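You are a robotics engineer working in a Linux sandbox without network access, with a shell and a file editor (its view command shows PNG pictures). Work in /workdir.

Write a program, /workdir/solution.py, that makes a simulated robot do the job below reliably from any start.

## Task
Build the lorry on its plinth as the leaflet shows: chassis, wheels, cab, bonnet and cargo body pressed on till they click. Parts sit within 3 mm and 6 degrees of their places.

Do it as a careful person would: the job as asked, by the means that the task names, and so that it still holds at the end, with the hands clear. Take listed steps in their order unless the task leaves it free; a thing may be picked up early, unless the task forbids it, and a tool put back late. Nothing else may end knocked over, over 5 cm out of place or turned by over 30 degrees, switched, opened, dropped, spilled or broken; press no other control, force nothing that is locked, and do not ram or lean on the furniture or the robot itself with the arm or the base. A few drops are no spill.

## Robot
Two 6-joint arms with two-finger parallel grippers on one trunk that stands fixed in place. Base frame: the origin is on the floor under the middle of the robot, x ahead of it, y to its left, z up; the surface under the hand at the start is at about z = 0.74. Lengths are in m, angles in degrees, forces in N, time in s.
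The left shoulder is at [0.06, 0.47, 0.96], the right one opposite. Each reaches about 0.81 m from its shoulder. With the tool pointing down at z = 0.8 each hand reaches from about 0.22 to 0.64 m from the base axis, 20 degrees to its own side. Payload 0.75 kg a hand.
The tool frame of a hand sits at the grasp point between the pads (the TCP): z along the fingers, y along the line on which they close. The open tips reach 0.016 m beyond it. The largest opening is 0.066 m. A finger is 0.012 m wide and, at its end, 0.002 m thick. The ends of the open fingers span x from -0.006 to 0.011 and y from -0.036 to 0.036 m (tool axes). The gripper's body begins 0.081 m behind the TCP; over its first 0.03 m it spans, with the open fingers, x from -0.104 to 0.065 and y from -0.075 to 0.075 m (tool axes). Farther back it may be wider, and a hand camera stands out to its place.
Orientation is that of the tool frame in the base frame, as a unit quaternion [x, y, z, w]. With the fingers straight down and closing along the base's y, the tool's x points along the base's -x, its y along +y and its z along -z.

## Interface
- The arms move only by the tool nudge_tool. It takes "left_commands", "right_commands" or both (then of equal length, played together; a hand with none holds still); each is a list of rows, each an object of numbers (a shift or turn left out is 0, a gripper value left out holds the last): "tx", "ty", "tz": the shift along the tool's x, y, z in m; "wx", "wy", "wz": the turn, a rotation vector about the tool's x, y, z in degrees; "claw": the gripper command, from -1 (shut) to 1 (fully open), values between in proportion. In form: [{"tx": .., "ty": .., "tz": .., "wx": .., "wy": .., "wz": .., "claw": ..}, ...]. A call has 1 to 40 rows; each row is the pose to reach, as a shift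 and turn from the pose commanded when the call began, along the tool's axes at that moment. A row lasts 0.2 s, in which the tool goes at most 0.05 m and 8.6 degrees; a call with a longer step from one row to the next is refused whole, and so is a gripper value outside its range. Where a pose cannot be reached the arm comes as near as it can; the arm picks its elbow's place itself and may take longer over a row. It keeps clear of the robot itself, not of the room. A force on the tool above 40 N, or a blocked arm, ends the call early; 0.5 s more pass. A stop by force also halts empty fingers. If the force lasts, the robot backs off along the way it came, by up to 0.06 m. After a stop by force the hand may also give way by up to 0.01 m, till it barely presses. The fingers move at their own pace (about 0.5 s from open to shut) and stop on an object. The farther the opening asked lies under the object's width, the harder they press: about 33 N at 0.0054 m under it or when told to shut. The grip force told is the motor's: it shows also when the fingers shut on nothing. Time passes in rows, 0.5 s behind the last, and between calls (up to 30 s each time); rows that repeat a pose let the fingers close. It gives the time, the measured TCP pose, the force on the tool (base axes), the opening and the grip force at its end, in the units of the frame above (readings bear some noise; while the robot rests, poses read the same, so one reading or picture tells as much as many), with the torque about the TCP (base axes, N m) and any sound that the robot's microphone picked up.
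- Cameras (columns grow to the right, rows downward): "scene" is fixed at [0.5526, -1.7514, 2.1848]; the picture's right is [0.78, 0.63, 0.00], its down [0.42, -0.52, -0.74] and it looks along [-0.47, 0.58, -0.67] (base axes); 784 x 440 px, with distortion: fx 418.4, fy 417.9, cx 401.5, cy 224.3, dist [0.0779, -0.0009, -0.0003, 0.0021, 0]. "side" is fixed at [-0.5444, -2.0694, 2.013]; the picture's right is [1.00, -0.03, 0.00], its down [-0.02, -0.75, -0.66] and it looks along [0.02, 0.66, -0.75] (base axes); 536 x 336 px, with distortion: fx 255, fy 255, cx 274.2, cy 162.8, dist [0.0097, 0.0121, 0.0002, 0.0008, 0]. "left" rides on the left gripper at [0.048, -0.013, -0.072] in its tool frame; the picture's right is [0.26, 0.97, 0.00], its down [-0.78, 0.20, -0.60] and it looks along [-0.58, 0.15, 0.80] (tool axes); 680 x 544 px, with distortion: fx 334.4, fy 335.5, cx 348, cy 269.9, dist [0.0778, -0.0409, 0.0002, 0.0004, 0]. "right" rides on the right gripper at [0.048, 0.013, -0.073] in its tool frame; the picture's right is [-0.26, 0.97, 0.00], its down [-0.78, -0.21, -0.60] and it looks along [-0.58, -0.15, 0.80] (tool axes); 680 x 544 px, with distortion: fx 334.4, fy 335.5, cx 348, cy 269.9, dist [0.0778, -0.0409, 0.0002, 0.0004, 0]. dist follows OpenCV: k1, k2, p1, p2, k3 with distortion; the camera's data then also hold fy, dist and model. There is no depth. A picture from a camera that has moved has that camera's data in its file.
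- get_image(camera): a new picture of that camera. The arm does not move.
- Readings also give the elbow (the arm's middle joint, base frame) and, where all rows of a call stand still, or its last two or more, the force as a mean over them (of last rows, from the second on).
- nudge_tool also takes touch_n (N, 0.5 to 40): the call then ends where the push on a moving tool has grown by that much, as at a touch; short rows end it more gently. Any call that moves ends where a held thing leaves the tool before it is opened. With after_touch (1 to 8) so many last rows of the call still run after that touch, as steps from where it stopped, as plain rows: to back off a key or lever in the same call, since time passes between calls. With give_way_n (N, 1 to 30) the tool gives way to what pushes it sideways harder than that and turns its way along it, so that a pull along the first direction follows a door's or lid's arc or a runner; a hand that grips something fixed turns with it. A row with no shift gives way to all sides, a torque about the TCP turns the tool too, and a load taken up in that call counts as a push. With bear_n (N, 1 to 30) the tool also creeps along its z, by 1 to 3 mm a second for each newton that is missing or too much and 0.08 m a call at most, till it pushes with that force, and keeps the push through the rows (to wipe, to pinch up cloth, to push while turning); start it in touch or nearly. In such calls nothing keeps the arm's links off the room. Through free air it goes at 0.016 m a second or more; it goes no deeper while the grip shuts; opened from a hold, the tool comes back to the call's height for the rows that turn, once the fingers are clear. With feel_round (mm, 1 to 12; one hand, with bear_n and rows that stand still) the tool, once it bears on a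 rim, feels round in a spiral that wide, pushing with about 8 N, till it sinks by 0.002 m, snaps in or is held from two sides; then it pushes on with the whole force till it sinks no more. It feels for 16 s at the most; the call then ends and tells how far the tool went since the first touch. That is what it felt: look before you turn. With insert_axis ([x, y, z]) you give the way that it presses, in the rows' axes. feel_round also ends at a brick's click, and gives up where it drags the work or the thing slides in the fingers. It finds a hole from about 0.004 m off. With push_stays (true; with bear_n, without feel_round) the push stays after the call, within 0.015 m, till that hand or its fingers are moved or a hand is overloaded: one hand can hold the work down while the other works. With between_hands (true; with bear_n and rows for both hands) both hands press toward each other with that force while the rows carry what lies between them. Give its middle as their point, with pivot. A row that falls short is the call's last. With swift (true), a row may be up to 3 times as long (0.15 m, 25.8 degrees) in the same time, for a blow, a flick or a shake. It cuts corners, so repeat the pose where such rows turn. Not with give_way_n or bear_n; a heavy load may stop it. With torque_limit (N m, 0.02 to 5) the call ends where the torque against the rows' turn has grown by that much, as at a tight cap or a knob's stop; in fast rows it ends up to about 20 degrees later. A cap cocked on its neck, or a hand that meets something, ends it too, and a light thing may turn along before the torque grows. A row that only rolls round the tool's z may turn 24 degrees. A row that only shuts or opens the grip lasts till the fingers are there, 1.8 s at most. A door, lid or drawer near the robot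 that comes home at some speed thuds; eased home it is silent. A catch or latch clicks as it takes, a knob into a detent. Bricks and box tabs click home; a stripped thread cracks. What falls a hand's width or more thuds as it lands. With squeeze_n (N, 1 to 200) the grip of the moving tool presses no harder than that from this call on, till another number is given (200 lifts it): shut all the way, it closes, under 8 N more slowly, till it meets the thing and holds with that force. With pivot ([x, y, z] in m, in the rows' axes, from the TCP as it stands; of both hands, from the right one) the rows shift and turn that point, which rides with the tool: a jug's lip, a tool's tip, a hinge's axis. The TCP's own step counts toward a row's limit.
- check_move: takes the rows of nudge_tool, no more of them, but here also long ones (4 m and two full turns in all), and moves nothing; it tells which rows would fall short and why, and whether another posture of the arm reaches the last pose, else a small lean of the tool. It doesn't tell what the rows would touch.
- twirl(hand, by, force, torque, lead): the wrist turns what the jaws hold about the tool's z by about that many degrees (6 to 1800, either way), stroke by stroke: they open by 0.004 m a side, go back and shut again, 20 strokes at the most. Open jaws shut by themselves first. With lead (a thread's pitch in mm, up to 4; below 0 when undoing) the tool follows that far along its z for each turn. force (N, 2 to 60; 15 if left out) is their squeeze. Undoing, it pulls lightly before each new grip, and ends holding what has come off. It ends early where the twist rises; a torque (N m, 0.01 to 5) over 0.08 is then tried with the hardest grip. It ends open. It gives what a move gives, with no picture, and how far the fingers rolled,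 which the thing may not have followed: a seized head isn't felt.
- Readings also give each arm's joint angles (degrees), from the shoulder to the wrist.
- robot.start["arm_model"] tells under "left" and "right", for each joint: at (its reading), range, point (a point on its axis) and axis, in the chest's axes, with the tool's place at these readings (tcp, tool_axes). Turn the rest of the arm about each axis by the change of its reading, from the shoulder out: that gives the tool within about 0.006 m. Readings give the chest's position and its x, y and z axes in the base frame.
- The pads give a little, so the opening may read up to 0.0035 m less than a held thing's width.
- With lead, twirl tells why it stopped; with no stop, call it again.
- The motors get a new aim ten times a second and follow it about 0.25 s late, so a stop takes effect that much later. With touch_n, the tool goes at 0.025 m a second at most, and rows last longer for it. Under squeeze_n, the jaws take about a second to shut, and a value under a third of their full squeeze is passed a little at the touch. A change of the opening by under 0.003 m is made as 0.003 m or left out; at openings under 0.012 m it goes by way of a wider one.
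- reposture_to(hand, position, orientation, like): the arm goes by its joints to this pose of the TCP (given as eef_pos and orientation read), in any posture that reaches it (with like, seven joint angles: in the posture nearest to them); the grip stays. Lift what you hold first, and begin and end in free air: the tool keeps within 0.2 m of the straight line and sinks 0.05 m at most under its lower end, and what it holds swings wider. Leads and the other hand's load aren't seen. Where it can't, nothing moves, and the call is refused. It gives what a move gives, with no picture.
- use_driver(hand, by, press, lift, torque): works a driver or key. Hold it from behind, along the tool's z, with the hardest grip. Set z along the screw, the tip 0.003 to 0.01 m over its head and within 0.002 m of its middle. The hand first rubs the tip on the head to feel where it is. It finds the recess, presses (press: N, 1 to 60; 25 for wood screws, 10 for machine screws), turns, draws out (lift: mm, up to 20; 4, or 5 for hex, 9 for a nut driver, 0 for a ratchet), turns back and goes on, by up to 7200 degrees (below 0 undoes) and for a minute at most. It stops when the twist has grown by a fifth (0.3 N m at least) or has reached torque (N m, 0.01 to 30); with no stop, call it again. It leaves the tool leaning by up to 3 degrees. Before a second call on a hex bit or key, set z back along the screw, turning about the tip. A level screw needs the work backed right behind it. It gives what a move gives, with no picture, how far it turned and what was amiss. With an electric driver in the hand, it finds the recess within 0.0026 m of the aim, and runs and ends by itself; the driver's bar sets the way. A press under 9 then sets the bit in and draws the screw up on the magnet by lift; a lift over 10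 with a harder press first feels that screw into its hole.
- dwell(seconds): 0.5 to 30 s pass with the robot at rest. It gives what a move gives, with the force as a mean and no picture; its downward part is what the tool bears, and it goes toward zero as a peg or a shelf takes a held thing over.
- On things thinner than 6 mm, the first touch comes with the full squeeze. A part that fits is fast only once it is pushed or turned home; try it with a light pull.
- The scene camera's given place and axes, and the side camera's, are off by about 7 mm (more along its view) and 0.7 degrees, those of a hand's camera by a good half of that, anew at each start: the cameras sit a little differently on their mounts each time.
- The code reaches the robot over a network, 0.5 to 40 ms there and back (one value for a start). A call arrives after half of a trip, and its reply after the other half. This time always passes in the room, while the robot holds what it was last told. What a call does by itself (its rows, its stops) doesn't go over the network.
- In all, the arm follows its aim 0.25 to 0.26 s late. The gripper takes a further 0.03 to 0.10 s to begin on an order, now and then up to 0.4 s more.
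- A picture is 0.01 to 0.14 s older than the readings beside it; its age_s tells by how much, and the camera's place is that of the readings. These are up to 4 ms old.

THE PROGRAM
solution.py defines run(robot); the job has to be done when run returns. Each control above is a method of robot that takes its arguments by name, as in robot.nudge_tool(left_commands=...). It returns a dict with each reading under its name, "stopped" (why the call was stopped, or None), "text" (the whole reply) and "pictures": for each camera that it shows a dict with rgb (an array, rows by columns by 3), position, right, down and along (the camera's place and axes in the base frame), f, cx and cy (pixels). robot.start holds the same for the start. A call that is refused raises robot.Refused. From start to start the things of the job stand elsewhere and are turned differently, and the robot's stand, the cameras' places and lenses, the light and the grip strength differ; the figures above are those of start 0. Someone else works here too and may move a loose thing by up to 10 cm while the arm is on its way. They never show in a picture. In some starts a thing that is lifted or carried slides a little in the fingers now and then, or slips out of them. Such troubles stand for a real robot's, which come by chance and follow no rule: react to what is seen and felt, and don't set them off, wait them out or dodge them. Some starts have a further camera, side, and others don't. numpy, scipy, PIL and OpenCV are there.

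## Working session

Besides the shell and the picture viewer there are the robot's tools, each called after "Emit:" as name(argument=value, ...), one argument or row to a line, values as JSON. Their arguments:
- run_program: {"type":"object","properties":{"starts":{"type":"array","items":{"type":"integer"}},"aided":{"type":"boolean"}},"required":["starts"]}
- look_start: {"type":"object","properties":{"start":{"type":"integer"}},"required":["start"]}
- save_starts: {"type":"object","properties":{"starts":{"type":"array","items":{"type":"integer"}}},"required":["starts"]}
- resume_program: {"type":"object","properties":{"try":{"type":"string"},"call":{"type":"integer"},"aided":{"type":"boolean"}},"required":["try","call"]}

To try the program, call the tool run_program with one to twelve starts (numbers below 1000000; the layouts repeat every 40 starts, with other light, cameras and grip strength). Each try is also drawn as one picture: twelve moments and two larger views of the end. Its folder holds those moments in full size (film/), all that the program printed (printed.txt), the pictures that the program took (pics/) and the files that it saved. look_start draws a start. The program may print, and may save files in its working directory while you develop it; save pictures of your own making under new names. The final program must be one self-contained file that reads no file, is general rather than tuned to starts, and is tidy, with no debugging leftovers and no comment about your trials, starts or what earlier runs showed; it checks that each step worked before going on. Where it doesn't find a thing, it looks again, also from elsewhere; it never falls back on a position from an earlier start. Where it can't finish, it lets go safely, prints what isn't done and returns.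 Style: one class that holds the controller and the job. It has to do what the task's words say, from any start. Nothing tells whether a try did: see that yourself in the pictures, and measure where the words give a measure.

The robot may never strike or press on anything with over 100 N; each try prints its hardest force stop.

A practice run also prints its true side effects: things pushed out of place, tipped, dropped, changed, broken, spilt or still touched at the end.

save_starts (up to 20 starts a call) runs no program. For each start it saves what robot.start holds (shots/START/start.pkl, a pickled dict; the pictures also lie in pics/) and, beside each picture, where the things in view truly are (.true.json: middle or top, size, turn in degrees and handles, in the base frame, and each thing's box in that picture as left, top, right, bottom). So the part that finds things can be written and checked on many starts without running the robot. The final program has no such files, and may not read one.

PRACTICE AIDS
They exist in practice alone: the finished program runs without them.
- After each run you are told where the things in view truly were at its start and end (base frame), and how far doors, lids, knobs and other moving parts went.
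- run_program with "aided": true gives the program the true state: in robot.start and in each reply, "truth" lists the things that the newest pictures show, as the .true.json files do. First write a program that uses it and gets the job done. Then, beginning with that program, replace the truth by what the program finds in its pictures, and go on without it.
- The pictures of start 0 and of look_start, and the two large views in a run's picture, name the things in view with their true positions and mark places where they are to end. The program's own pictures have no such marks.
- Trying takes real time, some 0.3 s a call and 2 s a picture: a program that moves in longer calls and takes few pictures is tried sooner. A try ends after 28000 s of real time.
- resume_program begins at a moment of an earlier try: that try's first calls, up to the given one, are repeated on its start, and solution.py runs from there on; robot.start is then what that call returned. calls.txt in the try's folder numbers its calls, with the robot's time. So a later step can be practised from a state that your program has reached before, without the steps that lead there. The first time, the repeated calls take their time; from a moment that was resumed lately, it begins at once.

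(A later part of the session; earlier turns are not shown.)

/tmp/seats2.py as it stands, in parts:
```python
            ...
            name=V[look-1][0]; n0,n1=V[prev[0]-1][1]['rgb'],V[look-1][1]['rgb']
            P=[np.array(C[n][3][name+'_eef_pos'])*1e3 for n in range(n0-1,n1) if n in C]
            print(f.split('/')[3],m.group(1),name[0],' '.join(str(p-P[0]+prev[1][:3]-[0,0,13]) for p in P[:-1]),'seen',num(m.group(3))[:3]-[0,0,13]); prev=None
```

```bash
cd /workdir && sed -i 's/range(n0-1,n1)/range(n0-2,n1)/' /tmp/seats2.py && python3 /tmp/seats2.py
```

```text
032_start1 10 l [ 1.2  5.5 -2.3] [0.1 0.1 0.2] seen [-0.3  0.   0.2]
032_start1 11 l [-1.9 -5.  -0.8] [-0.5 -0.7 -0.2] seen [-0.4 -0.8 -0.1]
032_start19 10 l [ 1.3  5.6 -2.1] [ 0.   0.5 -2.8] [-1.2 -1.   0. ] seen [-1.5 -0.4 -0.1]
032_start19 11 l [-1.4 -3.5 -1.9] [ 0.6 -1.4  0.1] seen [ 0.5 -1.6 -0.1]
032_start2 10 l [ 0.6  4.1 -0.2] [-0.8  1.5 -1.3] seen [-1.   1.  -1.2]
032_start2 11 l [-1.4 -4.8 -0.2] [-0.1 -0.2 -2.2] [-0.2  0.5 -1.7] seen [-0.8  0.2 -1.4]
033_start40 10 l [ 0.6  4.8 -1. ] [-0.7  1.  -0.7] seen [-0.5  1.  -0.5]
033_start40 11 l [-1.7 -4.4 -2. ] [ 0.1 -1.  -1.3] [-0.4 -0.4 -0.4] seen [-0.5 -0.6 -0.4]
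033_start40 11 l [-0.9 -4.8 -0.8] [-0.5 -0.8 -2.1] [-1.1  0.1 -0.9] seen [-1.5  0.4 -1.3]
033_start40 11 l [-0.9 -1.9  0.2] [-1.2 -1.8  0.8] [-1.1 -1.9  0.9] seen [-1.3 -1.8  1. ]
033_start40 11 l [-1.3 -4.7 -1.7] [-0.6  0.4 -3.3] [-0.9  0.9 -1.3] seen [-1.2  1.4 -1.1]
033_start45 10 l [ 1.1  3.8 -2.3] [-0.5  0.5  0.5] seen [0.2 0.4 0.5]
033_start45 11 l [-1.2 -4.  -1.3] [-1.9  0.6 -0.5] seen [-1.9  0.5 -0.4]
033_start49 10 l [ 1.3  5.  -2.7] [-0.9  1.2 -1.1] seen [-1.   0.7 -0.9]
033_start49 11 l [-1.5 -4.5 -2.3] [-0.4 -0.1 -0.8] seen [-1.1 -0.2 -0.6]
033_start55 10 l [ 0.9  5.2 -2.9] [ 0.1  0.4 -2.3] [-0.   0.4 -1.9] [-0.1 -0.1 -0.4] seen [-0.9  0.5 -0.2]
033_start55 11 r [-1.8 -4.7 -1.4] [-1.7 -1.5 -2.1] [-0.8 -0.5 -0.2] seen [-0.4 -0.1 -0.8]
033_start56 10 l [ 0.2  4.6 -1.3] [-0.8  0.6 -0.1] seen [-0.9 -0.   0.2]
033_start56 11 r [-1.6 -5.1 -1.6] [-2.  -0.3 -3.6] [-0.4  0.8  1.9] [-0.4  0.8  2. ] [-0.3 -0.6 -0.8] seen [ 0.  -0.6 -0.9]
033_start57 10 l [ 1.4  5.1 -0.5] [ 0.2  1.6 -1.6] seen [-0.1  1.3 -1.4]
033_start57 11 r [-1.6 -3.6 -1.4] [-1.2 -0.1 -1.3] seen [-0.8  0.2 -1.6]
034_start0 10 l [ 0.4  5.1 -1.2] [-0.6  0.6 -1.1] seen [-0.9  0.3 -1.2]
034_start0 11 l [-2.3 -3.  -3.2] [-1.2 -1.1  0.3] seen [-1.  -1.1  0.3]
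034_start15 10 l [ 1.1  8.2 -2. ] [1.  0.4 1.6] seen [ 0.1 -0.1  1.5]
034_start15 11 l [-1.7 -4.2 -1.7] [-0.7 -1.9 -1.7] [ 0.5 -1.5  0.9] seen [ 0.7 -1.3  0.6]
035_start58 10 l [ 0.5  3.5 -1.8] [-3.  -0.4 -2.6] [-1.  -1.3  0.1] [-1.3  1.1 -1.4] [0.5 0.  0.2] seen [ 0.8 -0.5  0.3]
035_start58 11 l [-3.2 -6.  -0.7] [-0.2 -1.2 -0.2] seen [-0.  -1.1  0.1]
035_start61 10 l [ 0.5  4.9 -1.8] [-0.4 -1.7  0.7] [-0.2  1.3  0.3] seen [-0.1  0.8  0.5]
035_start61 11 l [-1.5 -4.2 -1.3] [-0.4 -0.8 -0.4] seen [-0.6 -1.  -0.4]
035_start62 10 l [-0.4  4.3 -1.3] [ 0.   2.1 -1.6] [-0.2  2.1 -1.6] [-0.1  1.3 -0.6] seen [ 0.2  0.6 -0.5]
035_start62 11 l [-1.5 -4.3 -1.4] [-0.2  1.  -2.8] [-0.6  0.7 -1.2] seen [-0.6  0.9 -1.1]
035_start63 10 l [ 0.8  5.3 -1. ] [ 0.6  5.2 -0.6] [-0.3  1.  -0.8] seen [-0.7  0.8 -1.9]
035_start63 11 l [-2.8 -4.9 -2. ] [-1.3  0.5 -0.4] seen [-0.7 -0.  -0.3]
035_start64 10 l [ 0.8  3.8 -1.7] [-0.8 -0.4  0.4] seen [-0.5 -0.5  0.6]
035_start64 11 r [-1.1 -4.8 -1.7] [-0.6 -0.5 -5. ] [0.1 0.4 2.1] [ 0.2  0.8 -0.5] seen [ 0.3  1.1 -0.7]
035_start65 10 l [ 1.   4.3 -1.5] [ 0.  1. -1.] seen [-0.1  1.2 -0.9]
035_start65 11 l [ 0.1 -3.2 -1.9] [ 0.7 -0.9 -0.9] seen [ 0.3 -0.8 -1. ]
035_start68 10 l [ 0.8  4.4 -0.7] [-2.   0.7 -1.1] seen [-1.5  0.2 -0.5]
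035_start68 11 l [-2.1 -4.7 -1.7] [-0.1 -0.1 -1.7] seen [-0.2 -0.3 -1.9]
035_start70 10 l [ 0.2  4.3 -1.7] [-0.9  0.7 -1.8] seen [-0.4  1.  -1.2]
035_start70 11 l [-1.9 -5.4 -3. ] [-0.4 -0.8 -0.7] seen [ 0.1 -0.9 -0.5]
```

```bash
cd /workdir && for n in 1029 1077 1082 1148 1152 1156 1223 1231 1337 1596 1641 1646 1709 1718 1780 1788 1857; do echo -n "$n "; cut -c1-150 runs/042_start93/pics/${n}_right.json; echo; done | grep "{"; echo; for n in 1934 1978 1983; do echo -n "$n "; cut -c1-150 runs/042_start93/pics/${n}_right.json; echo; done | grep "{"; ls runs/042_start93/pics | grep -E "^(19[89]|20[0-2])" | grep json | tr '\n' ' '; awk '/ 11 seat: plan/{p++} / 12 windscreen/{p=0} p' runs/033_start40/log.txt | grep -E "creep|plan|SETB|crept|before|truth" | cut -c1-330
```

```text
1029 {"position": [0.2742, 0.0785, 0.9341], "right": [0.2099, 0.9444, 0.2529], "down": [0.0885, -0.2759, 0.9571], "along": [0.9737, -0.1785, -0.1416], "f":
1077 {"position": [0.2751, 0.0788, 0.8775], "right": [0.2109, 0.9441, 0.2532], "down": [0.0903, -0.2767, 0.9567], "along": [0.9734, -0.1789, -0.1436], "f":
1082 {"position": [0.2745, 0.0768, 0.8881], "right": [0.2518, 0.9371, 0.2421], "down": [0.1467, -0.2842, 0.9474], "along": [0.9566, -0.203, -0.2091], "f": 
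1148 {"position": [0.2756, 0.0775, 0.8805], "right": [0.2444, 0.9388, 0.2429], "down": [0.1446, -0.283, 0.9482], "along": [0.9589, -0.1967, -0.2049], "f": 
1152 {"position": [0.276, 0.0777, 0.8871], "right": [0.2454, 0.9396, 0.2387], "down": [0.1522, -0.2805, 0.9477], "along": [0.9574, -0.1962, -0.2118], "f": 
1156 {"position": [0.2743, 0.0755, 0.8835], "right": [0.246, 0.9362, 0.2509], "down": [0.1221, -0.2867, 0.9502], "along": [0.9616, -0.2031, -0.1849], "f": 
1223 {"position": [0.2758, 0.077, 0.8802], "right": [0.2427, 0.939, 0.2434], "down": [0.1452, -0.2833, 0.948], "along": [0.9591, -0.1948, -0.205], "f": 334
1231 {"position": [0.2731, 0.0765, 0.8782], "right": [0.2358, 0.9393, 0.2492], "down": [0.0818, -0.2746, 0.958], "along": [0.9684, -0.2055, -0.1415], "f": 
1337 {"position": [0.2746, 0.0798, 0.8762], "right": [0.2331, 0.9402, 0.2485], "down": [0.1072, -0.2788, 0.9544], "along": [0.9665, -0.1959, -0.1658], "f":
1596 {"position": [0.2765, 0.0789, 0.9383], "right": [0.2143, 0.95, 0.2272], "down": [0.1336, -0.259, 0.9566], "along": [0.9676, -0.1746, -0.1825], "f": 33
1641 {"position": [0.2769, 0.0809, 0.8836], "right": [0.2174, 0.9514, 0.2184], "down": [0.1366, -0.2511, 0.9582], "along": [0.9665, -0.1784, -0.1846], "f":
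1646 {"position": [0.2756, 0.0763, 0.8867], "right": [0.2414, 0.9447, 0.2221], "down": [0.1567, -0.2638, 0.9517], "along": [0.9577, -0.195, -0.2116], "f": 
1709 {"position": [0.2774, 0.0775, 0.8831], "right": [0.2416, 0.9455, 0.2183], "down": [0.1727, -0.2632, 0.9491], "along": [0.9549, -0.1916, -0.2269], "f":
1718 {"position": [0.2745, 0.0755, 0.8851], "right": [0.2391, 0.9422, 0.2347], "down": [0.1366, -0.272, 0.9525], "along": [0.9614, -0.1957, -0.1938], "f": 
1780 {"position": [0.2769, 0.0763, 0.8828], "right": [0.2328, 0.9447, 0.2306], "down": [0.1689, -0.2728, 0.9471], "along": [0.9578, -0.1816, -0.223], "f": 
1788 {"position": [0.2744, 0.0751, 0.8842], "right": [0.2298, 0.9442, 0.2361], "down": [0.1285, -0.2698, 0.9543], "along": [0.9647, -0.189, -0.1833], "f": 
1857 {"position": [0.2759, 0.0754, 0.8809], "right": [0.2274, 0.9421, 0.2464], "down": [0.1493, -0.2838, 0.9472], "along": [0.9623, -0.1786, -0.2052], "f":

1934 {"position": [0.3504, 0.0482, 1.0061], "right": [-0.2219, -0.9534, -0.2041], "down": [-0.9746, 0.2232, 0.0167], "along": [0.0296, 0.2027, -0.9788], "f
1978 {"position": [0.3498, 0.0473, 0.9486], "right": [-0.2216, -0.956, -0.1925], "down": [-0.9748, 0.2226, 0.0172], "along": [0.0264, 0.1914, -0.9812], "f"
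1983 {"position": [0.349, 0.0431, 0.9509], "right": [-0.2223, -0.9533, -0.2047], "down": [-0.9743, 0.2251, 0.0099], "along": [0.0367, 0.2016, -0.9787], "f"
1983_right.json 1984_left.json 2008_right.json 2009_left.json 200_right.json 2013_right.json 2014_left.json 2020_left.json 2026_left.json  1413 11 seat: plan left 6.0 regrasp False hands 0 [-5.9 -0.  42.6] [173.9   0.   46.6]
 1474 11 seat: before [-1.1 -3.9 66.7] [0.4 0.  0.1]
        truth: est-true rel. plinth [-0.3 -0.3  0.7] tilt 0 (plinth [-3.5  0.9  0.4])
  creep e50 n50 (left/aside/press) 53.0/0.7/-1 51.6/0.3/0 48.7/1.0/0 48.1/0.9/-2 46.7/0.6/0 44.3/0.2/2 40.2/0.2/0 35.7/0.6/0 32.1/0.5/2 27.0/0.6/0 21.4/0.5/0 18.2/0.5/1 14.6/0.2/0 11.2/1.3/2 6.4/1.0/0 2.1/0.5/0 -2.7/0.4/0
 1513 11 seat: crept [-1.7 -4.4 11. ] [0.8 0.1 0.2]
        truth: est-true rel. plinth [-0.8  0.1 -0. ] tilt 1 (plinth [-3.7  0.9  0.4])
 1518 11 seat: before [-0.5 -0.6 12.6] [0.4 0.2 0.4]
        truth: est-true rel. plinth [-0.6  0.   0.6] tilt 0 (plinth [-3.7  0.9  0.4])
  creep e9 n160 (left/aside/press) 11.7/1.1/-0 10.2/1.1/-0 8.8/0.9/0 7.2/0.8/-0 7.0/1.7/1 6.9/2.0/5 6.9/0.7/-5 6.3/0.3/3 6.0/0.5/4 5.8/0.8/10 5.7/0.8/7 5.6/0.9/8 5.6/1.2/9 5.5/1.5/10 5.4/2.0/12
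 1635 11 seat: crept [-0.4 -0.8  5.8] [0.2 0.2 0.3]
        truth: est-true rel. plinth [-0.4 -0.1 -0.1] tilt 1 (plinth [-4.3  0.9  0.4])
 1642 11 seat: before [ 0.2 -1.1 13.2] [1.1 0.  0.1]
        truth: est-true rel. plinth [ 0.1 -0.7 -0.7] tilt 1 (plinth [-4.4  0.8  0.4])
  creep e9 n124 (left/aside/press) 11.0/1.2/-1 10.0/1.4/0 9.5/1.4/-4 9.3/1.4/0 6.5/1.0/1 6.3/0.8/4 6.0/0.4/4 5.9/0.5/9 5.8/0.7/10 5.8/0.9/10 5.9/1.0/8 5.8/1.1/8 5.7/1.2/9 5.7/1.2/10 5.6/1.4/10 5.7/1.6/12
 1734 11 seat: crept [-0.7 -0.9  5.7] [-0.1  0.1 -0.4]
        truth: est-true rel. plinth [-0.7 -0.  -0.2] tilt 0 (plinth [-4.   0.8  0.5])
 1741 11 seat: before [-0.7 -0.5 13.6] [ 0.7 -0.1 -0.4]
        truth: est-true rel. plinth [-0.8  0.1 -0.3] tilt 0 (plinth [-4.2  0.7  0.5])
  creep e9 n83 (left/aside/press) 13.1/1.0/1 12.2/1.2/-1 11.6/1.0/-0 10.7/1.1/0 10.2/1.1/0 9.9/1.2/1 9.1/1.1/1 6.3/1.3/3 6.3/1.7/3 6.2/1.8/2 6.2/1.7/3 6.2/1.9/5 6.3/2.0/2 6.1/1.3/2 6.1/0.7/3 5.9/1.4/11 5.9/1.7/12
 1803 11 seat: crept [-1.7 -1.   6.6] [ 0.4  1.8 -2. ]
        truth: est-true rel. plinth [-0.1 -0.3 -0.3] tilt 2 (plinth [-4.1  0.8  0.5])
 1808 11 seat: SETBACK RuntimeError('the seat does not go down') 
  creep e0 n13 (left/aside/press) 2.8/1.2/0 2.6/1.6/-0 2.4/1.6/-0 2.3/1.5/-1 2.1/1.4/0 2.0/1.2/-0 1.2/0.4/0 0.1/0.6/0 -0.7/0.3/0 -0.7/0.4/-0 -0.7/0.6/1 -0.7/0.6/2 -0.8/0.9/2
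 1874 11 seat: plan left 4.5 regrasp False hands 0 [-1.2  0.  45.7] [  0.  142.5   0. ]
 1919 11 seat: before [-1.4 -3.1 66.8] [0.3 0.2 0.4]
        truth: est-true rel. plinth [-0.5 -0.2 -0.3] tilt 0 (plinth [-3.9  0.6  0.5])
  creep e50 n49 (left/aside/press) 53.1/0.8/0 51.2/0.9/-0 48.7/0.4/0 47.1/0.7/0 43.9/0.4/0 38.3/1.3/0 36.3/0.6/1 32.8/0.4/1 28.0/0.6/0 24.1/0.5/0 21.5/1.2/0 17.8/1.2/0 14.7/1.1/0 9.9/0.3/0 6.0/0.2/0 1.6/0.3/0 -1.3/0.7/0
 1957 11 seat: crept [-0.9 -4.8 12.2] [ 0.3 -0.4  0.4]
        truth: est-true rel. plinth [-0.2  0.   0.1] tilt 0 (plinth [-3.9  0.6  0.5])
 1963 11 seat: before [-1.5  0.4 11.7] [0.6 0.3 0.1]
        truth: est-true rel. plinth [ 0.5  0.1 -0.3] tilt 1 (plinth [-4.   0.6  0.5])
  creep e9 n150 (left/aside/press) 10.5/1.1/1 9.7/1.2/-0 8.4/2.1/2 6.6/2.1/-1 6.7/1.5/-5 6.7/2.1/5 6.6/0.7/-3 5.9/0.8/6 5.7/1.0/8 5.4/1.4/9 5.1/1.3/8 5.0/1.4/9 5.0/1.5/10 4.9/1.5/11 4.9/1.8/12
 2075 11 seat: crept [ 0.8 -0.6  5.8] [ 1.9 -1.6 -1.7]
        truth: est-true rel. plinth [ 1.1 -0.3 -0.2] tilt 2 (plinth [-4.4  0.5  0.5])
 2084 11 seat: before [-0.8 -1.4 14. ] [-0.2  0.1  0.1]
        truth: est-true rel. plinth [ 1.2 -0.4 -0. ] tilt 1 (plinth [-4.6  0.5  0.5])
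  creep e9 n29 (left/aside/press) 13.9/1.7/0 13.8/1.5/-0 13.6/1.5/-0 13.5/1.5/-1 13.4/1.4/-1 13.3/1.4/-0 13.2/1.7/0 13.2/1.6/-1 13.1/1.6/-0 13.1/1.6/-0 13.1/1.6/-0 13.1/1.6/-1 13.1/1.6/-1 13.1/1.6/-1 13.1/1.6/-1
 2108 11 seat: crept [-0.9 -1.9 13.2] [-0.4  0.3 -0.4]
        truth: est-true rel. plinth [ 0.1 -0.8  0.2] tilt 1 (plinth [-4.4  0.6  0.5])
 2113 11 seat: before [-1.3 -1.8 14. ] [-0.3  0.7 -0.4]
        truth: est-true rel. plinth [ 0.9 -0.7 -0.1] tilt 1 (plinth [-4.5  0.5  0.5])
  creep e9 n30 (left/aside/press) 13.8/2.2/-0 13.7/2.2/-1 13.5/2.1/-2 13.2/2.2/-3 13.2/2.2/-2 13.2/2.2/-2 13.2/2.3/0 13.1/2.3/-0 13.1/2.2/-1 13.1/2.2/-1 13.1/2.3/0 13.1/2.2/0 13.1/2.3/0 13.1/2.3/1 13.1/2.4/-1
 2138 11 seat: crept [-1.5 -2.1 13.3] [-0.5  1.  -1. ]
        truth: est-true rel. plinth [0.8 0.  0.3] tilt 1 (plinth [-4.3  0.6  0.5])
 2141 11 seat: SETBACK RuntimeError('the seat does not go down') 
  creep e0 n14 (left/aside/press) 4.5/1.0/0 4.5/0.9/-0 4.5/0.4/0 4.2/1.0/2 3.7/1.4/0 3.3/0.7/-1 2.6/0.6/0 1.3/0.3/0 0.6/0.4/-1 0.0/1.4/0 0.0/1.5/-1 -0.2/1.3/-1 -0.2/1.2/-1 -0.2/1.1/-1
 2223 11 seat: plan left 4.6 regrasp False hands 0 [-5.9 -0.  42.6] [173.9   0.   46.6]
 2276 11 seat: before [-1.4 -3.1 66.7] [-0. -0. -0.]
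        truth: est-true rel. plinth [ 0.4 -0.2 -0.4] tilt 1 (plinth [-4.2  0.5  0.5])
  creep e50 n50 (left/aside/press) 52.3/2.0/0 50.6/1.3/-0 48.2/0.1/0 46.6/1.0/0 43.4/0.3/1 39.4/0.3/0 36.0/0.4/0 31.7/0.2/0 25.9/0.2/0 21.9/0.5/0 19.2/0.8/0 16.0/0.4/0 10.7/0.6/0 8.2/0.5/1 4.7/0.7/1 0.6/0.5/1 -1.5/0.6/1
 2315 11 seat: crept [-1.3 -4.7 11.3] [-0.   0.1  0.2]
        truth: est-true rel. plinth [-0.4  0.3 -0.7] tilt 1 (plinth [-4.2  0.5  0.5])
 2320 11 seat: before [-1.2  1.4 11.9] [0.6 0.3 0.3]
        truth: est-true rel. plinth [-0.2  0.1 -0.2] tilt 1 (plinth [-4.3  0.5  0.5])
  creep e9 n78 (left/aside/press) 11.2/1.8/-1 9.1/0.1/0 6.9/1.0/0 6.0/0.8/0 5.5/0.8/6 5.5/1.4/8 5.4/1.4/7 5.4/1.6/8 5.5/1.6/8 5.5/1.6/9 5.3/2.0/9 5.1/2.2/10 5.0/2.1/9 4.9/2.1/9 4.9/2.2/11 4.9/2.4/12
 2378 11 seat: crept [-0.1 -0.8  5.4] [1.  1.9 0.2]
        truth: est-true rel. plinth [-0.5  0.7 -0.6] tilt 3 (plinth [-4.1  0.4  0.5])
 2387 11 seat: before [-0.1  0.2 12.8] [0.1 0.1 0.1]
        truth: est-true rel. plinth [-0.1  0.1 -0.2] tilt 1 (plinth [-4.1  0.4  0.5])
  creep e9 n27 (left/aside/press) 12.7/0.3/0 12.6/0.1/2 12.4/0.2/2 12.3/0.2/3 11.6/0.5/0 11.2/0.7/-0 10.8/0.9/0 10.6/1.0/-0 10.5/0.9/-1 10.4/0.8/-1 10.1/0.3/-1 10.0/0.2/0 9.9/0.2/1 8.5/0.4/0 8.4/0.4/1 6.6/0.1/0 6.1/0.1/0 5.6/0.4/0 4.6/0.1/0 2.8/0.1/0 1.9/0.1/0 1.4/0.2/1 -0.6/0.1/0 -0.6/0.1/1 -0.7/0.3/2 -0.8/0.7/3 -0.9/0.6/5
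 2409 11 seat: crept [ 0.   0.2 -0.1] [0.3 0.2 0.1]
        truth: est-true rel. plinth [ 0.1 -0.  -0.1] tilt 1 (plinth [-4.1  0.4  0.5])
        truth: est-true rel. plinth [ 0.3 -0.3 -0.7] tilt 0 (plinth [-4.   0.5  0.5])
```

```bash
cd /workdir; wc -l src/*.py; sed -n 1,330p src/i_job.py
```

```text
   183 src/a_geo.py
   178 src/b_parts.py
   164 src/c_see.py
   184 src/d_arm.py
   329 src/e_state.py
   258 src/f_find.py
   307 src/g_move.py
   204 src/h_plan.py
   730 src/i_job.py
  2537 total

    # ------------------------------------------------------------ pressing and sliding

    def touch(self, arm, T, normal, opening=0.0):
        """Brings the fingertips to just before a surface, where T would touch it."""
        self.open_freely(arm, opening)
        self.travel(arm, self.joints(arm, pose(normal * 0.006 + Z * LIFT) @ T))
        before = self.where(self.plinth)
        self.observe([arm], WIDE_FIT)
        T = self.where(self.plinth) @ inverse(before) @ T
        self.settle(arm, pose(normal * 0.005) @ T, 0.001)
        self.observe([arm])
        self.settle(arm, pose(normal * 0.001) @ T, 0.001)

    def withdraw(self, arm, normal):
        self.relax(arm)
        self.follow(arm, self.line(arm, pose(normal * 0.005) @ self.tool(arm)), 0.3, learn=False)
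        self.back_off(arm)

    def best_poke(self, arms, points, normal):
        """The handiest arm and pose to press on one of some (point, cost) pairs; None if there is none."""
        options = [(cost + extra, arm, T) for arm in arms for point, extra in points
                   for cost, T in [self.fingertip_pose(arm, point, normal)] if np.isfinite(cost)]
        return min(options, key=lambda option: option[0])[1:] if options else None

    def poise(self, arms, points, normal):
        """Brings the handiest of some arms to touch one of some (point, cost) pairs; returns that arm."""
        arm, T = self.best_poke(arms, points, normal) or self.fail('no way to press')
        self.touch(arm, T, normal)
        return arm

    def bracing(self, index):
        """Where the chassis, or else the plinth, can be held down so that a wheel's push shifts neither."""
        wheel = np.array(STEPS[index][1]) / 1000
        spots = [(apply(self.where(self.parts[0]), (x, 0, 0.024)), x, 0) for x in (-0.118, -0.065, 0.028, 0.08, 0.104)]
        spots += [(apply(self.plinth.T, (x, -0.058 * np.sign(wheel[1]), 0.0117)), x, 2.5)
                  for x in (-0.14, -0.055, -0.025, 0.005, 0.04, 0.135)]
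        return [(point, cost + 20 * abs(x - wheel[0])) for point, x, cost in spots]

    def loose(self):
        return [part for part in self.parts if part.found and part.parent is None]

    def riders(self, slab):
        """A slab with all that stands on it."""
        return [slab] + [part for part in self.parts if self.rides(part, slab)] + [
            part for part in self.loose()
            if (np.abs(apply(inverse(slab.T), self.middle(part))[:2]) < slab.form.high[:2]).all()]

    def blockers(self, slab, goal):
        """The loose parts that a slab would run into on its way to a pose; None if anything else is in that way."""
        form, riders = slab.form, self.riders(slab)
        rim = form.points[(form.solid == 0) & (form.points[:, 2] < 0.001) & (form.lottery < 0.2)] + Z * 0.005
        way = np.array([slab.T @ step(gap(slab.T, goal) * share) for share in np.linspace(0, 1, 6)])

        def blocks(items):
            gaps = clearance(items, way, rim, 0.0, 0.013)
            return gaps.min() < gaps[0] - 0.003

        if blocks([self.platform] + self.items(riders + self.loose())):
            return None
        return [part for part in self.loose() if part not in riders and blocks([(part.form, part.T)])]

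    def clear_way(self, slab, goal):
        """Sets aside the loose parts that lie in a slab's way."""
        for body in self.blockers(slab, goal) or ():
            if not body.sure:
                self.locate(body)
            starts = self.both_ratings(body, body.T, Z * LIFT, PICK_PLAY)
            grasp = self.best_grasp(body, starts, starts)
            if np.isfinite(grasp.cost):
                self.take(body, grasp, Z * LIFT)
                self.set_aside(grasp.arm)
            else:
                self.dislodge(body)
                self.locate(body)

    def slide(self, slab, goal, hands, onset=((0.5, 0), (1, 0.5))):
        """Slides a slab to a pose with hands that hold or touch it: (arm, tool pose in its axes, steady force) each.

        The onset gives the shares of that force and of the drag with which the hands begin."""
        start, motion, riders = slab.T, gap(slab.T, goal), self.riders(slab)
        shares = np.linspace(0, 1, int(np.linalg.norm(motion[:3]) / 0.005) + 4)
        way = start @ np.array([step(motion * share) for share in shares])
        drag = unit(goal[:3, 3] - start[:3, 3]) * DRAGS[slab is self.plinth] / len(hands)
        slab.sure, slab.slid = False, True
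        try:
            for poses, (press, pull) in zip((way[:1], way[:1], way[1:], way[-1:]), (*onset, (1, 1), (0.5, 0.3))):
                self.drive([(arm, self.track(arm, self.joints(arm, poses @ hold), 9, force * press + drag * pull)[0])
                            for arm, hold, force in hands])
        finally:
            moved = np.mean([gap(start, self.tool(arm) @ inverse(hold)) for arm, hold, _ in hands], 0)
            for body in riders:
                if body.parent is None:
                    body.T = start @ step(moved * [1, 1, 0, 0, 0, 1]) @ inverse(start) @ body.T
            self.note('slid', gap(goal, slab.T))  # dev

    def shove(self, mat, goal):
        """Slides a mat to a pose, held by its edges between the fingertips of both hands."""
        self.clear_way(mat, goal)
        self.make_way(None)
        riders, half, best = self.riders(mat), mat.form.highs[0], (np.inf, None)
        normals = [mat.T[:3, 1] * arm.side for arm in self.arms]
        for x in (0, 0.03, -0.03, -0.06, 0.06, -0.1, -0.14):
            if x * x / half[1] < best[0] - 2.5:
                costs, tools = zip(*[self.fingertip_pose(
                    arm, apply(mat.T, (x, half[1] * arm.side, half[2] * 0.58)), normal, riders, goal @ inverse(mat.T))
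                    for arm, normal in zip(self.arms, normals)])
                best = min(best, (sum(costs) + x * x / half[1], tools), key=lambda option: option[0])
        holds = [inverse(mat.T) @ T for T in best[1] or self.fail('no way to take hold of the ' + mat.kind)]
        for arm, hold, normal in zip(self.arms, holds, normals):
            self.touch(arm, mat.T @ hold, normal)
        self.slide(mat, goal, [(arm, hold, -normal * SQUEEZE) for arm, hold, normal in zip(self.arms, holds, normals)])
        for arm, normal in zip(self.arms, normals):
            self.withdraw(arm, normal)
        self.make_way(None)
        self.find_slab(mat, riders)

    def tow(self, goal):
        """Drags the plinth to a pose by the middle of its chassis, bearing down a little lest that spring off."""
        plinth, chassis, ends = self.plinth, self.parts[0], []
        self.clear_way(plinth, goal)
        for plinth.T in (goal, plinth.T):
            ends.append(self.both_ratings(chassis, self.where(chassis), Z * LIFT, PICK_PLAY))
        grasp = self.best_grasp(chassis, *ends)
        arm = grasp.arm if np.isfinite(grasp.cost) else self.fail('no way to tow the plinth')
        self.note(f'tow {arm.name} {grasp.cost:.1f}', gap(plinth.T, goal))  # dev
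        self.make_way(arm)
        self.shake(plinth, *SLIDE / 5)
        self.clasp(chassis, grasp)
        try:
            self.slide(plinth, goal, [(arm, inverse(plinth.T) @ self.tool(arm), -Z * BEARING)])
            self.relax(arm, -Z * BEARING / 2)
        finally:
            self.release(arm, chassis)
        self.find_slab(plinth)
        self.note('found', gap(goal, plinth.T))  # dev
        self.press_again()

    def push_back(self):
        """Pushes the plinth toward where it came from, with the open fingertips against the lorry's bumper."""
        plinth, motion = self.plinth, gap(self.plinth.T, self.plinth.home)
        veer = np.clip(motion[5], -motion[0], motion[0])
        aside = np.clip(motion[1], *motion[0] * (veer / 2 + np.array([-SIDEWAYS, SIDEWAYS])))
        goal, normal = plinth.T @ step(np.array([motion[0], aside, 0, 0, 0, veer])), -plinth.T[:3, 0]
        self.clear_way(plinth, goal)
        tools = np.array([self.where(self.parts[0]) @ pose(BUMPER, turn(Y, -lean) @ turn(X, 180)) @ pose(-FINGER_EDGE)
                          for lean in (4, 9, 14)])
        ends, before = (tools, goal @ inverse(plinth.T) @ tools), pose(normal * 0.006) @ tools
        costs = np.array([np.maximum(*[self.awkwardness(arm, end, Z * LIFT) for end in ends])
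                          - 300 * self.room(arm, self.joints(arm, before), PUSHING_WIDTH, self.obstacles())
                          for arm in self.arms])
        if np.isinf(costs).all():
            self.fail('no way to push the plinth')
        a, k = np.unravel_index(costs.argmin(), costs.shape)
        arm, hold = self.arms[a], inverse(plinth.T) @ tools[k]
        self.note(f'push back {arm.name} {np.round(costs, 1).tolist()}', gap(plinth.T, goal))  # dev
        self.make_way(arm)
        self.touch(arm, plinth.T @ hold, normal, PUSHING_WIDTH)
        self.slide(plinth, goal, [(arm, hold, -Z * BEARING)], ((0, 0.6), (0.4, 0.9)))
        self.withdraw(arm, normal)
        self.find_slab(plinth)
        self.note('found', gap(goal, plinth.T))  # dev

    def push_aside(self):
        """Pushes the plinth sideways toward where it came from, with a fingertip against its edge."""
        plinth, aside = self.plinth, gap(self.plinth.T, self.plinth.home)[1]
        arm = self.left if aside < 0 else self.right
        goal, normal = plinth.T @ pose(Y * aside * 0.6), plinth.T[:3, 1] * arm.side
        self.clear_way(plinth, goal)
        self.make_way(None)
        edge = apply(plinth.T, plinth.form.highs[0] * [0, arm.side, 0.55])
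        cost, T = self.fingertip_pose(arm, edge, normal, self.riders(plinth), goal @ inverse(plinth.T))
        hold = inverse(plinth.T) @ T if np.isfinite(cost) else self.fail('no way to push the plinth')
        self.note(f'push aside {arm.name} {cost:.1f}', gap(plinth.T, goal))  # dev
        self.touch(arm, T, normal)
        self.slide(plinth, goal, [(arm, hold, 0 * Z)])
        self.withdraw(arm, normal)
        self.find_slab(plinth)
        self.note('found', gap(goal, plinth.T))  # dev

    def find_slab(self, slab, riders=()):
        """Finds the plinth or a mat again after it has moved, and takes the loose things on it along."""
        arm, start, loose = self.free_arm(slab.T[:3, 3]), slab.T, [body for body in riders[1:] if body.parent is None]
        for body in loose:
            body.hidden = True
        slab.sure = False
        for along, turned in SPOT_VIEWS:
            if not self.face(arm, slab.T[:3, 3], sights_along(np.array(along) * [1, arm.side, 1], 0.36), turned):
                continue
            if slab.sure:
                self.observe([arm], WIDE_FIT)
                break
            self.doubt(slab, (15, 15, 0.1), (0.02, 0.02, 5))
            views = self.observe([arm], WIDEST_FIT)
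            if slab.score < GOOD_FIT:
                slab.T = self.match_slab(views[0], slab, PAINTS[slab.form.paints[0]], start[:3, 3], 0.12)
                self.doubt(slab, (15, 15, 0.1), (0.02, 0.02, 5))
                self.observe([arm], WIDEST_FIT, [slab])
            slab.sure = slab.score > GOOD_FIT - 0.05
        for body in loose:
            body.T, body.hidden = slab.T @ inverse(start) @ body.T, False
            self.doubt(body, (2, 2, 1), (1, 1, 3))
        self.park(arm)

    # ------------------------------------------------------------ handling parts

    def carrier(self, index):
        return self.parts[CARRIERS[index]] if index else self.plinth

    def place(self, index):
        """Where a part belongs, reckoned from the body that carries it."""
        nominal = [pose(np.array(place) / 1000, turn(X, angle)) for _, place, angle, _ in STEPS] + [np.eye(4)]
        return self.where(self.carrier(index)) @ inverse(nominal[CARRIERS[index]]) @ nominal[index]

    def misfit(self, index):
        """How far a part is from its place: sideways, in height and in degrees."""
        body = self.parts[index]
        place, middle = self.place(index), pose(centre(body.form))
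        errors = np.array([gap(place @ twin @ middle, self.where(body) @ middle) for twin in body.form.grasps.twins])
        errors[:, 5] *= body.kind not in ROUND
        error = errors[np.linalg.norm(errors[:, 3:], axis=1).argmin()]
        return np.linalg.norm(error[:2]), error[2], np.degrees(np.linalg.norm(error[3:]))

    def widest(self, arm, body, T, width, play):
        """The widest opening, up to some play, with which the fingers clear all but a part on their way to T."""
        q, others = self.joints(arm, T @ pose(np.outer([0, 0.012, 0.025, HOVER], -Z))), self.limbs(self.other(arm))
        shares = np.array([1, 0.7, 0.5, 0.35, 0.2])
        openings = [opening_for(width, play * share) for share in shares]
        gaps = np.array([self.room(arm, q, opening, self.obstacles([body] if share < 0.6 else []) + others).min()
                         for share, opening in zip(shares, openings)])
        return openings[np.argmax(gaps > np.minimum(0.001 + 0.001 * shares, gaps.max() - 0.0002))]

    def make_way(self, worker):
        """Parks the arms, but for the one that is about to work."""
        for arm in self.arms:
            if arm is not worker or arm.adrift:
                self.park(arm)

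    def clasp(self, body, grasp):
        """Closes a hand on a part that lies somewhere, is fitted or is held out by the other hand."""
        arm, body.T, giver = grasp.arm, body.T @ grasp.start, self.other(grasp.arm)
        sink = Z * 0.001 * (np.ptp(np.vstack(body.form.corners) @ body.T[2, :3]) < 0.008 and not giver.held)

        def target(back):
            return pose(-sink) @ self.where(body) @ grasp.tool @ pose(-Z * back)

        self.open_freely(arm, self.widest(arm, body, pose(sink) @ target(0), grasp.width, 0.012))
        self.travel(arm, self.joints(arm, target(HOVER)))
        if giver.held:
            self.fade(arm, 60)
            self.observe([giver, arm], WIDEST_FIT)
        elif not body.fitted:
            self.doubt(body, (3, 3, 1), (2, 2, 4))
        for back, schedule, least in ((0.02, WIDE_FIT, 0.27), (0, FINE_FIT, 0.24), (0, FINE_FIT, 0.12)):
            expected, body.score = self.middle(body), 0.35
            self.observe([arm] + [giver] * bool(giver.held), schedule)
            if body.score < least or np.linalg.norm(self.middle(body) - expected) > 0.012:
                body.found = body.sure = bool(giver.held) or body.fitted
                self.plinth.sure &= not body.fitted
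                self.fail('the ' + body.kind + ' is not where it was')
            if not self.settle(arm, target(back), 0.0015):
                body.sure = False
                self.fail('the fingers cannot get at the ' + body.kind)
        self.open_to(arm, 0)
        if abs(arm.width - grasp.width + 0.0012) > min(0.004, 0.55 * grasp.width):
            body.sure = False
            self.open_to(arm, opening_for(grasp.width, 0.004))
            self.fail('the fingers missed the ' + body.kind)
        arm.grip = grasp.width

    def seize(self, body, grasp):
        self.clasp(body, grasp)
        self.attach(body, grasp.arm)
        body.T = inverse(grasp.tool @ inverse(step(gap(inverse(body.T), grasp.tool) * [1, 0, 1, 0, 1, 0])))

    def take(self, body, grasp, lift):
        """Picks a part up, and makes grasps like this one dearer in case it has to be picked up again."""
        arm, lay = grasp.arm, body.parent is None
        self.make_way(arm)
        alike = np.linalg.norm(body.form.grasps.tools - grasp.tool, axis=(1, 2)) < 0.45
        body.shunned, body.clicked, body.refused = body.shunned + 0.7 * alike, False, False
        self.seize(body, grasp)
        start, body.home = self.tool(arm), self.where(body) if lay else body.home
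        try:
            self.follow(arm, self.line(arm, pose(lift) @ start), 0.4)
        finally:
            if self.has_slipped(arm):
                self.put_back(arm, start, -unit(lift))
                self.fail('the ' + body.kind + ' has slipped in the fingers')

    @staticmethod
    def has_slipped(arm):
        return arm.width < max(arm.grip - 0.005, 0.3 * arm.grip)

    def put_back(self, arm, start, way):
        """Lowers whatever still hangs in the fingers along the way that it came, and lets it go once it stands."""
        body, T = arm.held, start @ arm.held.T
        self.relax(arm)
        if arm.width > SHUT:
            arm.grip = arm.width
            self.creep(arm, start, PINCH_POINT, way, 0)
            self.release(arm, body)
        self.attach(body, None)
        body.T, body.found, body.sure = T, False, False

    def release(self, arm, body):
        self.open_to(arm, self.widest(arm, body, self.tool(arm), arm.grip, 0.006))
        self.follow(arm, self.line(arm, self.tool(arm) @ pose(-Z * HOVER)), 0.4)

    def hand_over(self, body, grasp):
        """Passes a part to the other hand, which takes it by the given grasp."""
        giver = self.other(grasp.arm)
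        cost, T = self.meeting(body, giver, inverse(body.T), grasp.start @ grasp.tool)
        self.travel(giver, self.joints(giver, T) if np.isfinite(cost) else self.fail('the hands cannot meet'))
        self.inspect([giver])
        second = (grasp.start @ grasp.tool)[None]
        if np.isinf(self.crowding(inverse(body.T), giver.grip - 0.002, second, np.array([grasp.width - 0.002]))):
            self.fail('the ' + body.kind + ' sits badly in the fingers')
        self.seize(body, grasp)
        self.doubt(body, (1, 0.2, 1), 2)
        self.release(giver, body)
        self.inspect([grasp.arm, giver])
        self.park(giver)

    def inspect(self, eyes, share=1.0):
        """Looks how the part sits in the first of some hands after it may have slipped, and where the plinth is."""
        arm, body = eyes[0], eyes[0].held
        if self.has_slipped(arm):
            self.fail('the ' + body.kind + ' has slipped in the fingers')
        self.shake(body, *SLIP * share / 4)
```

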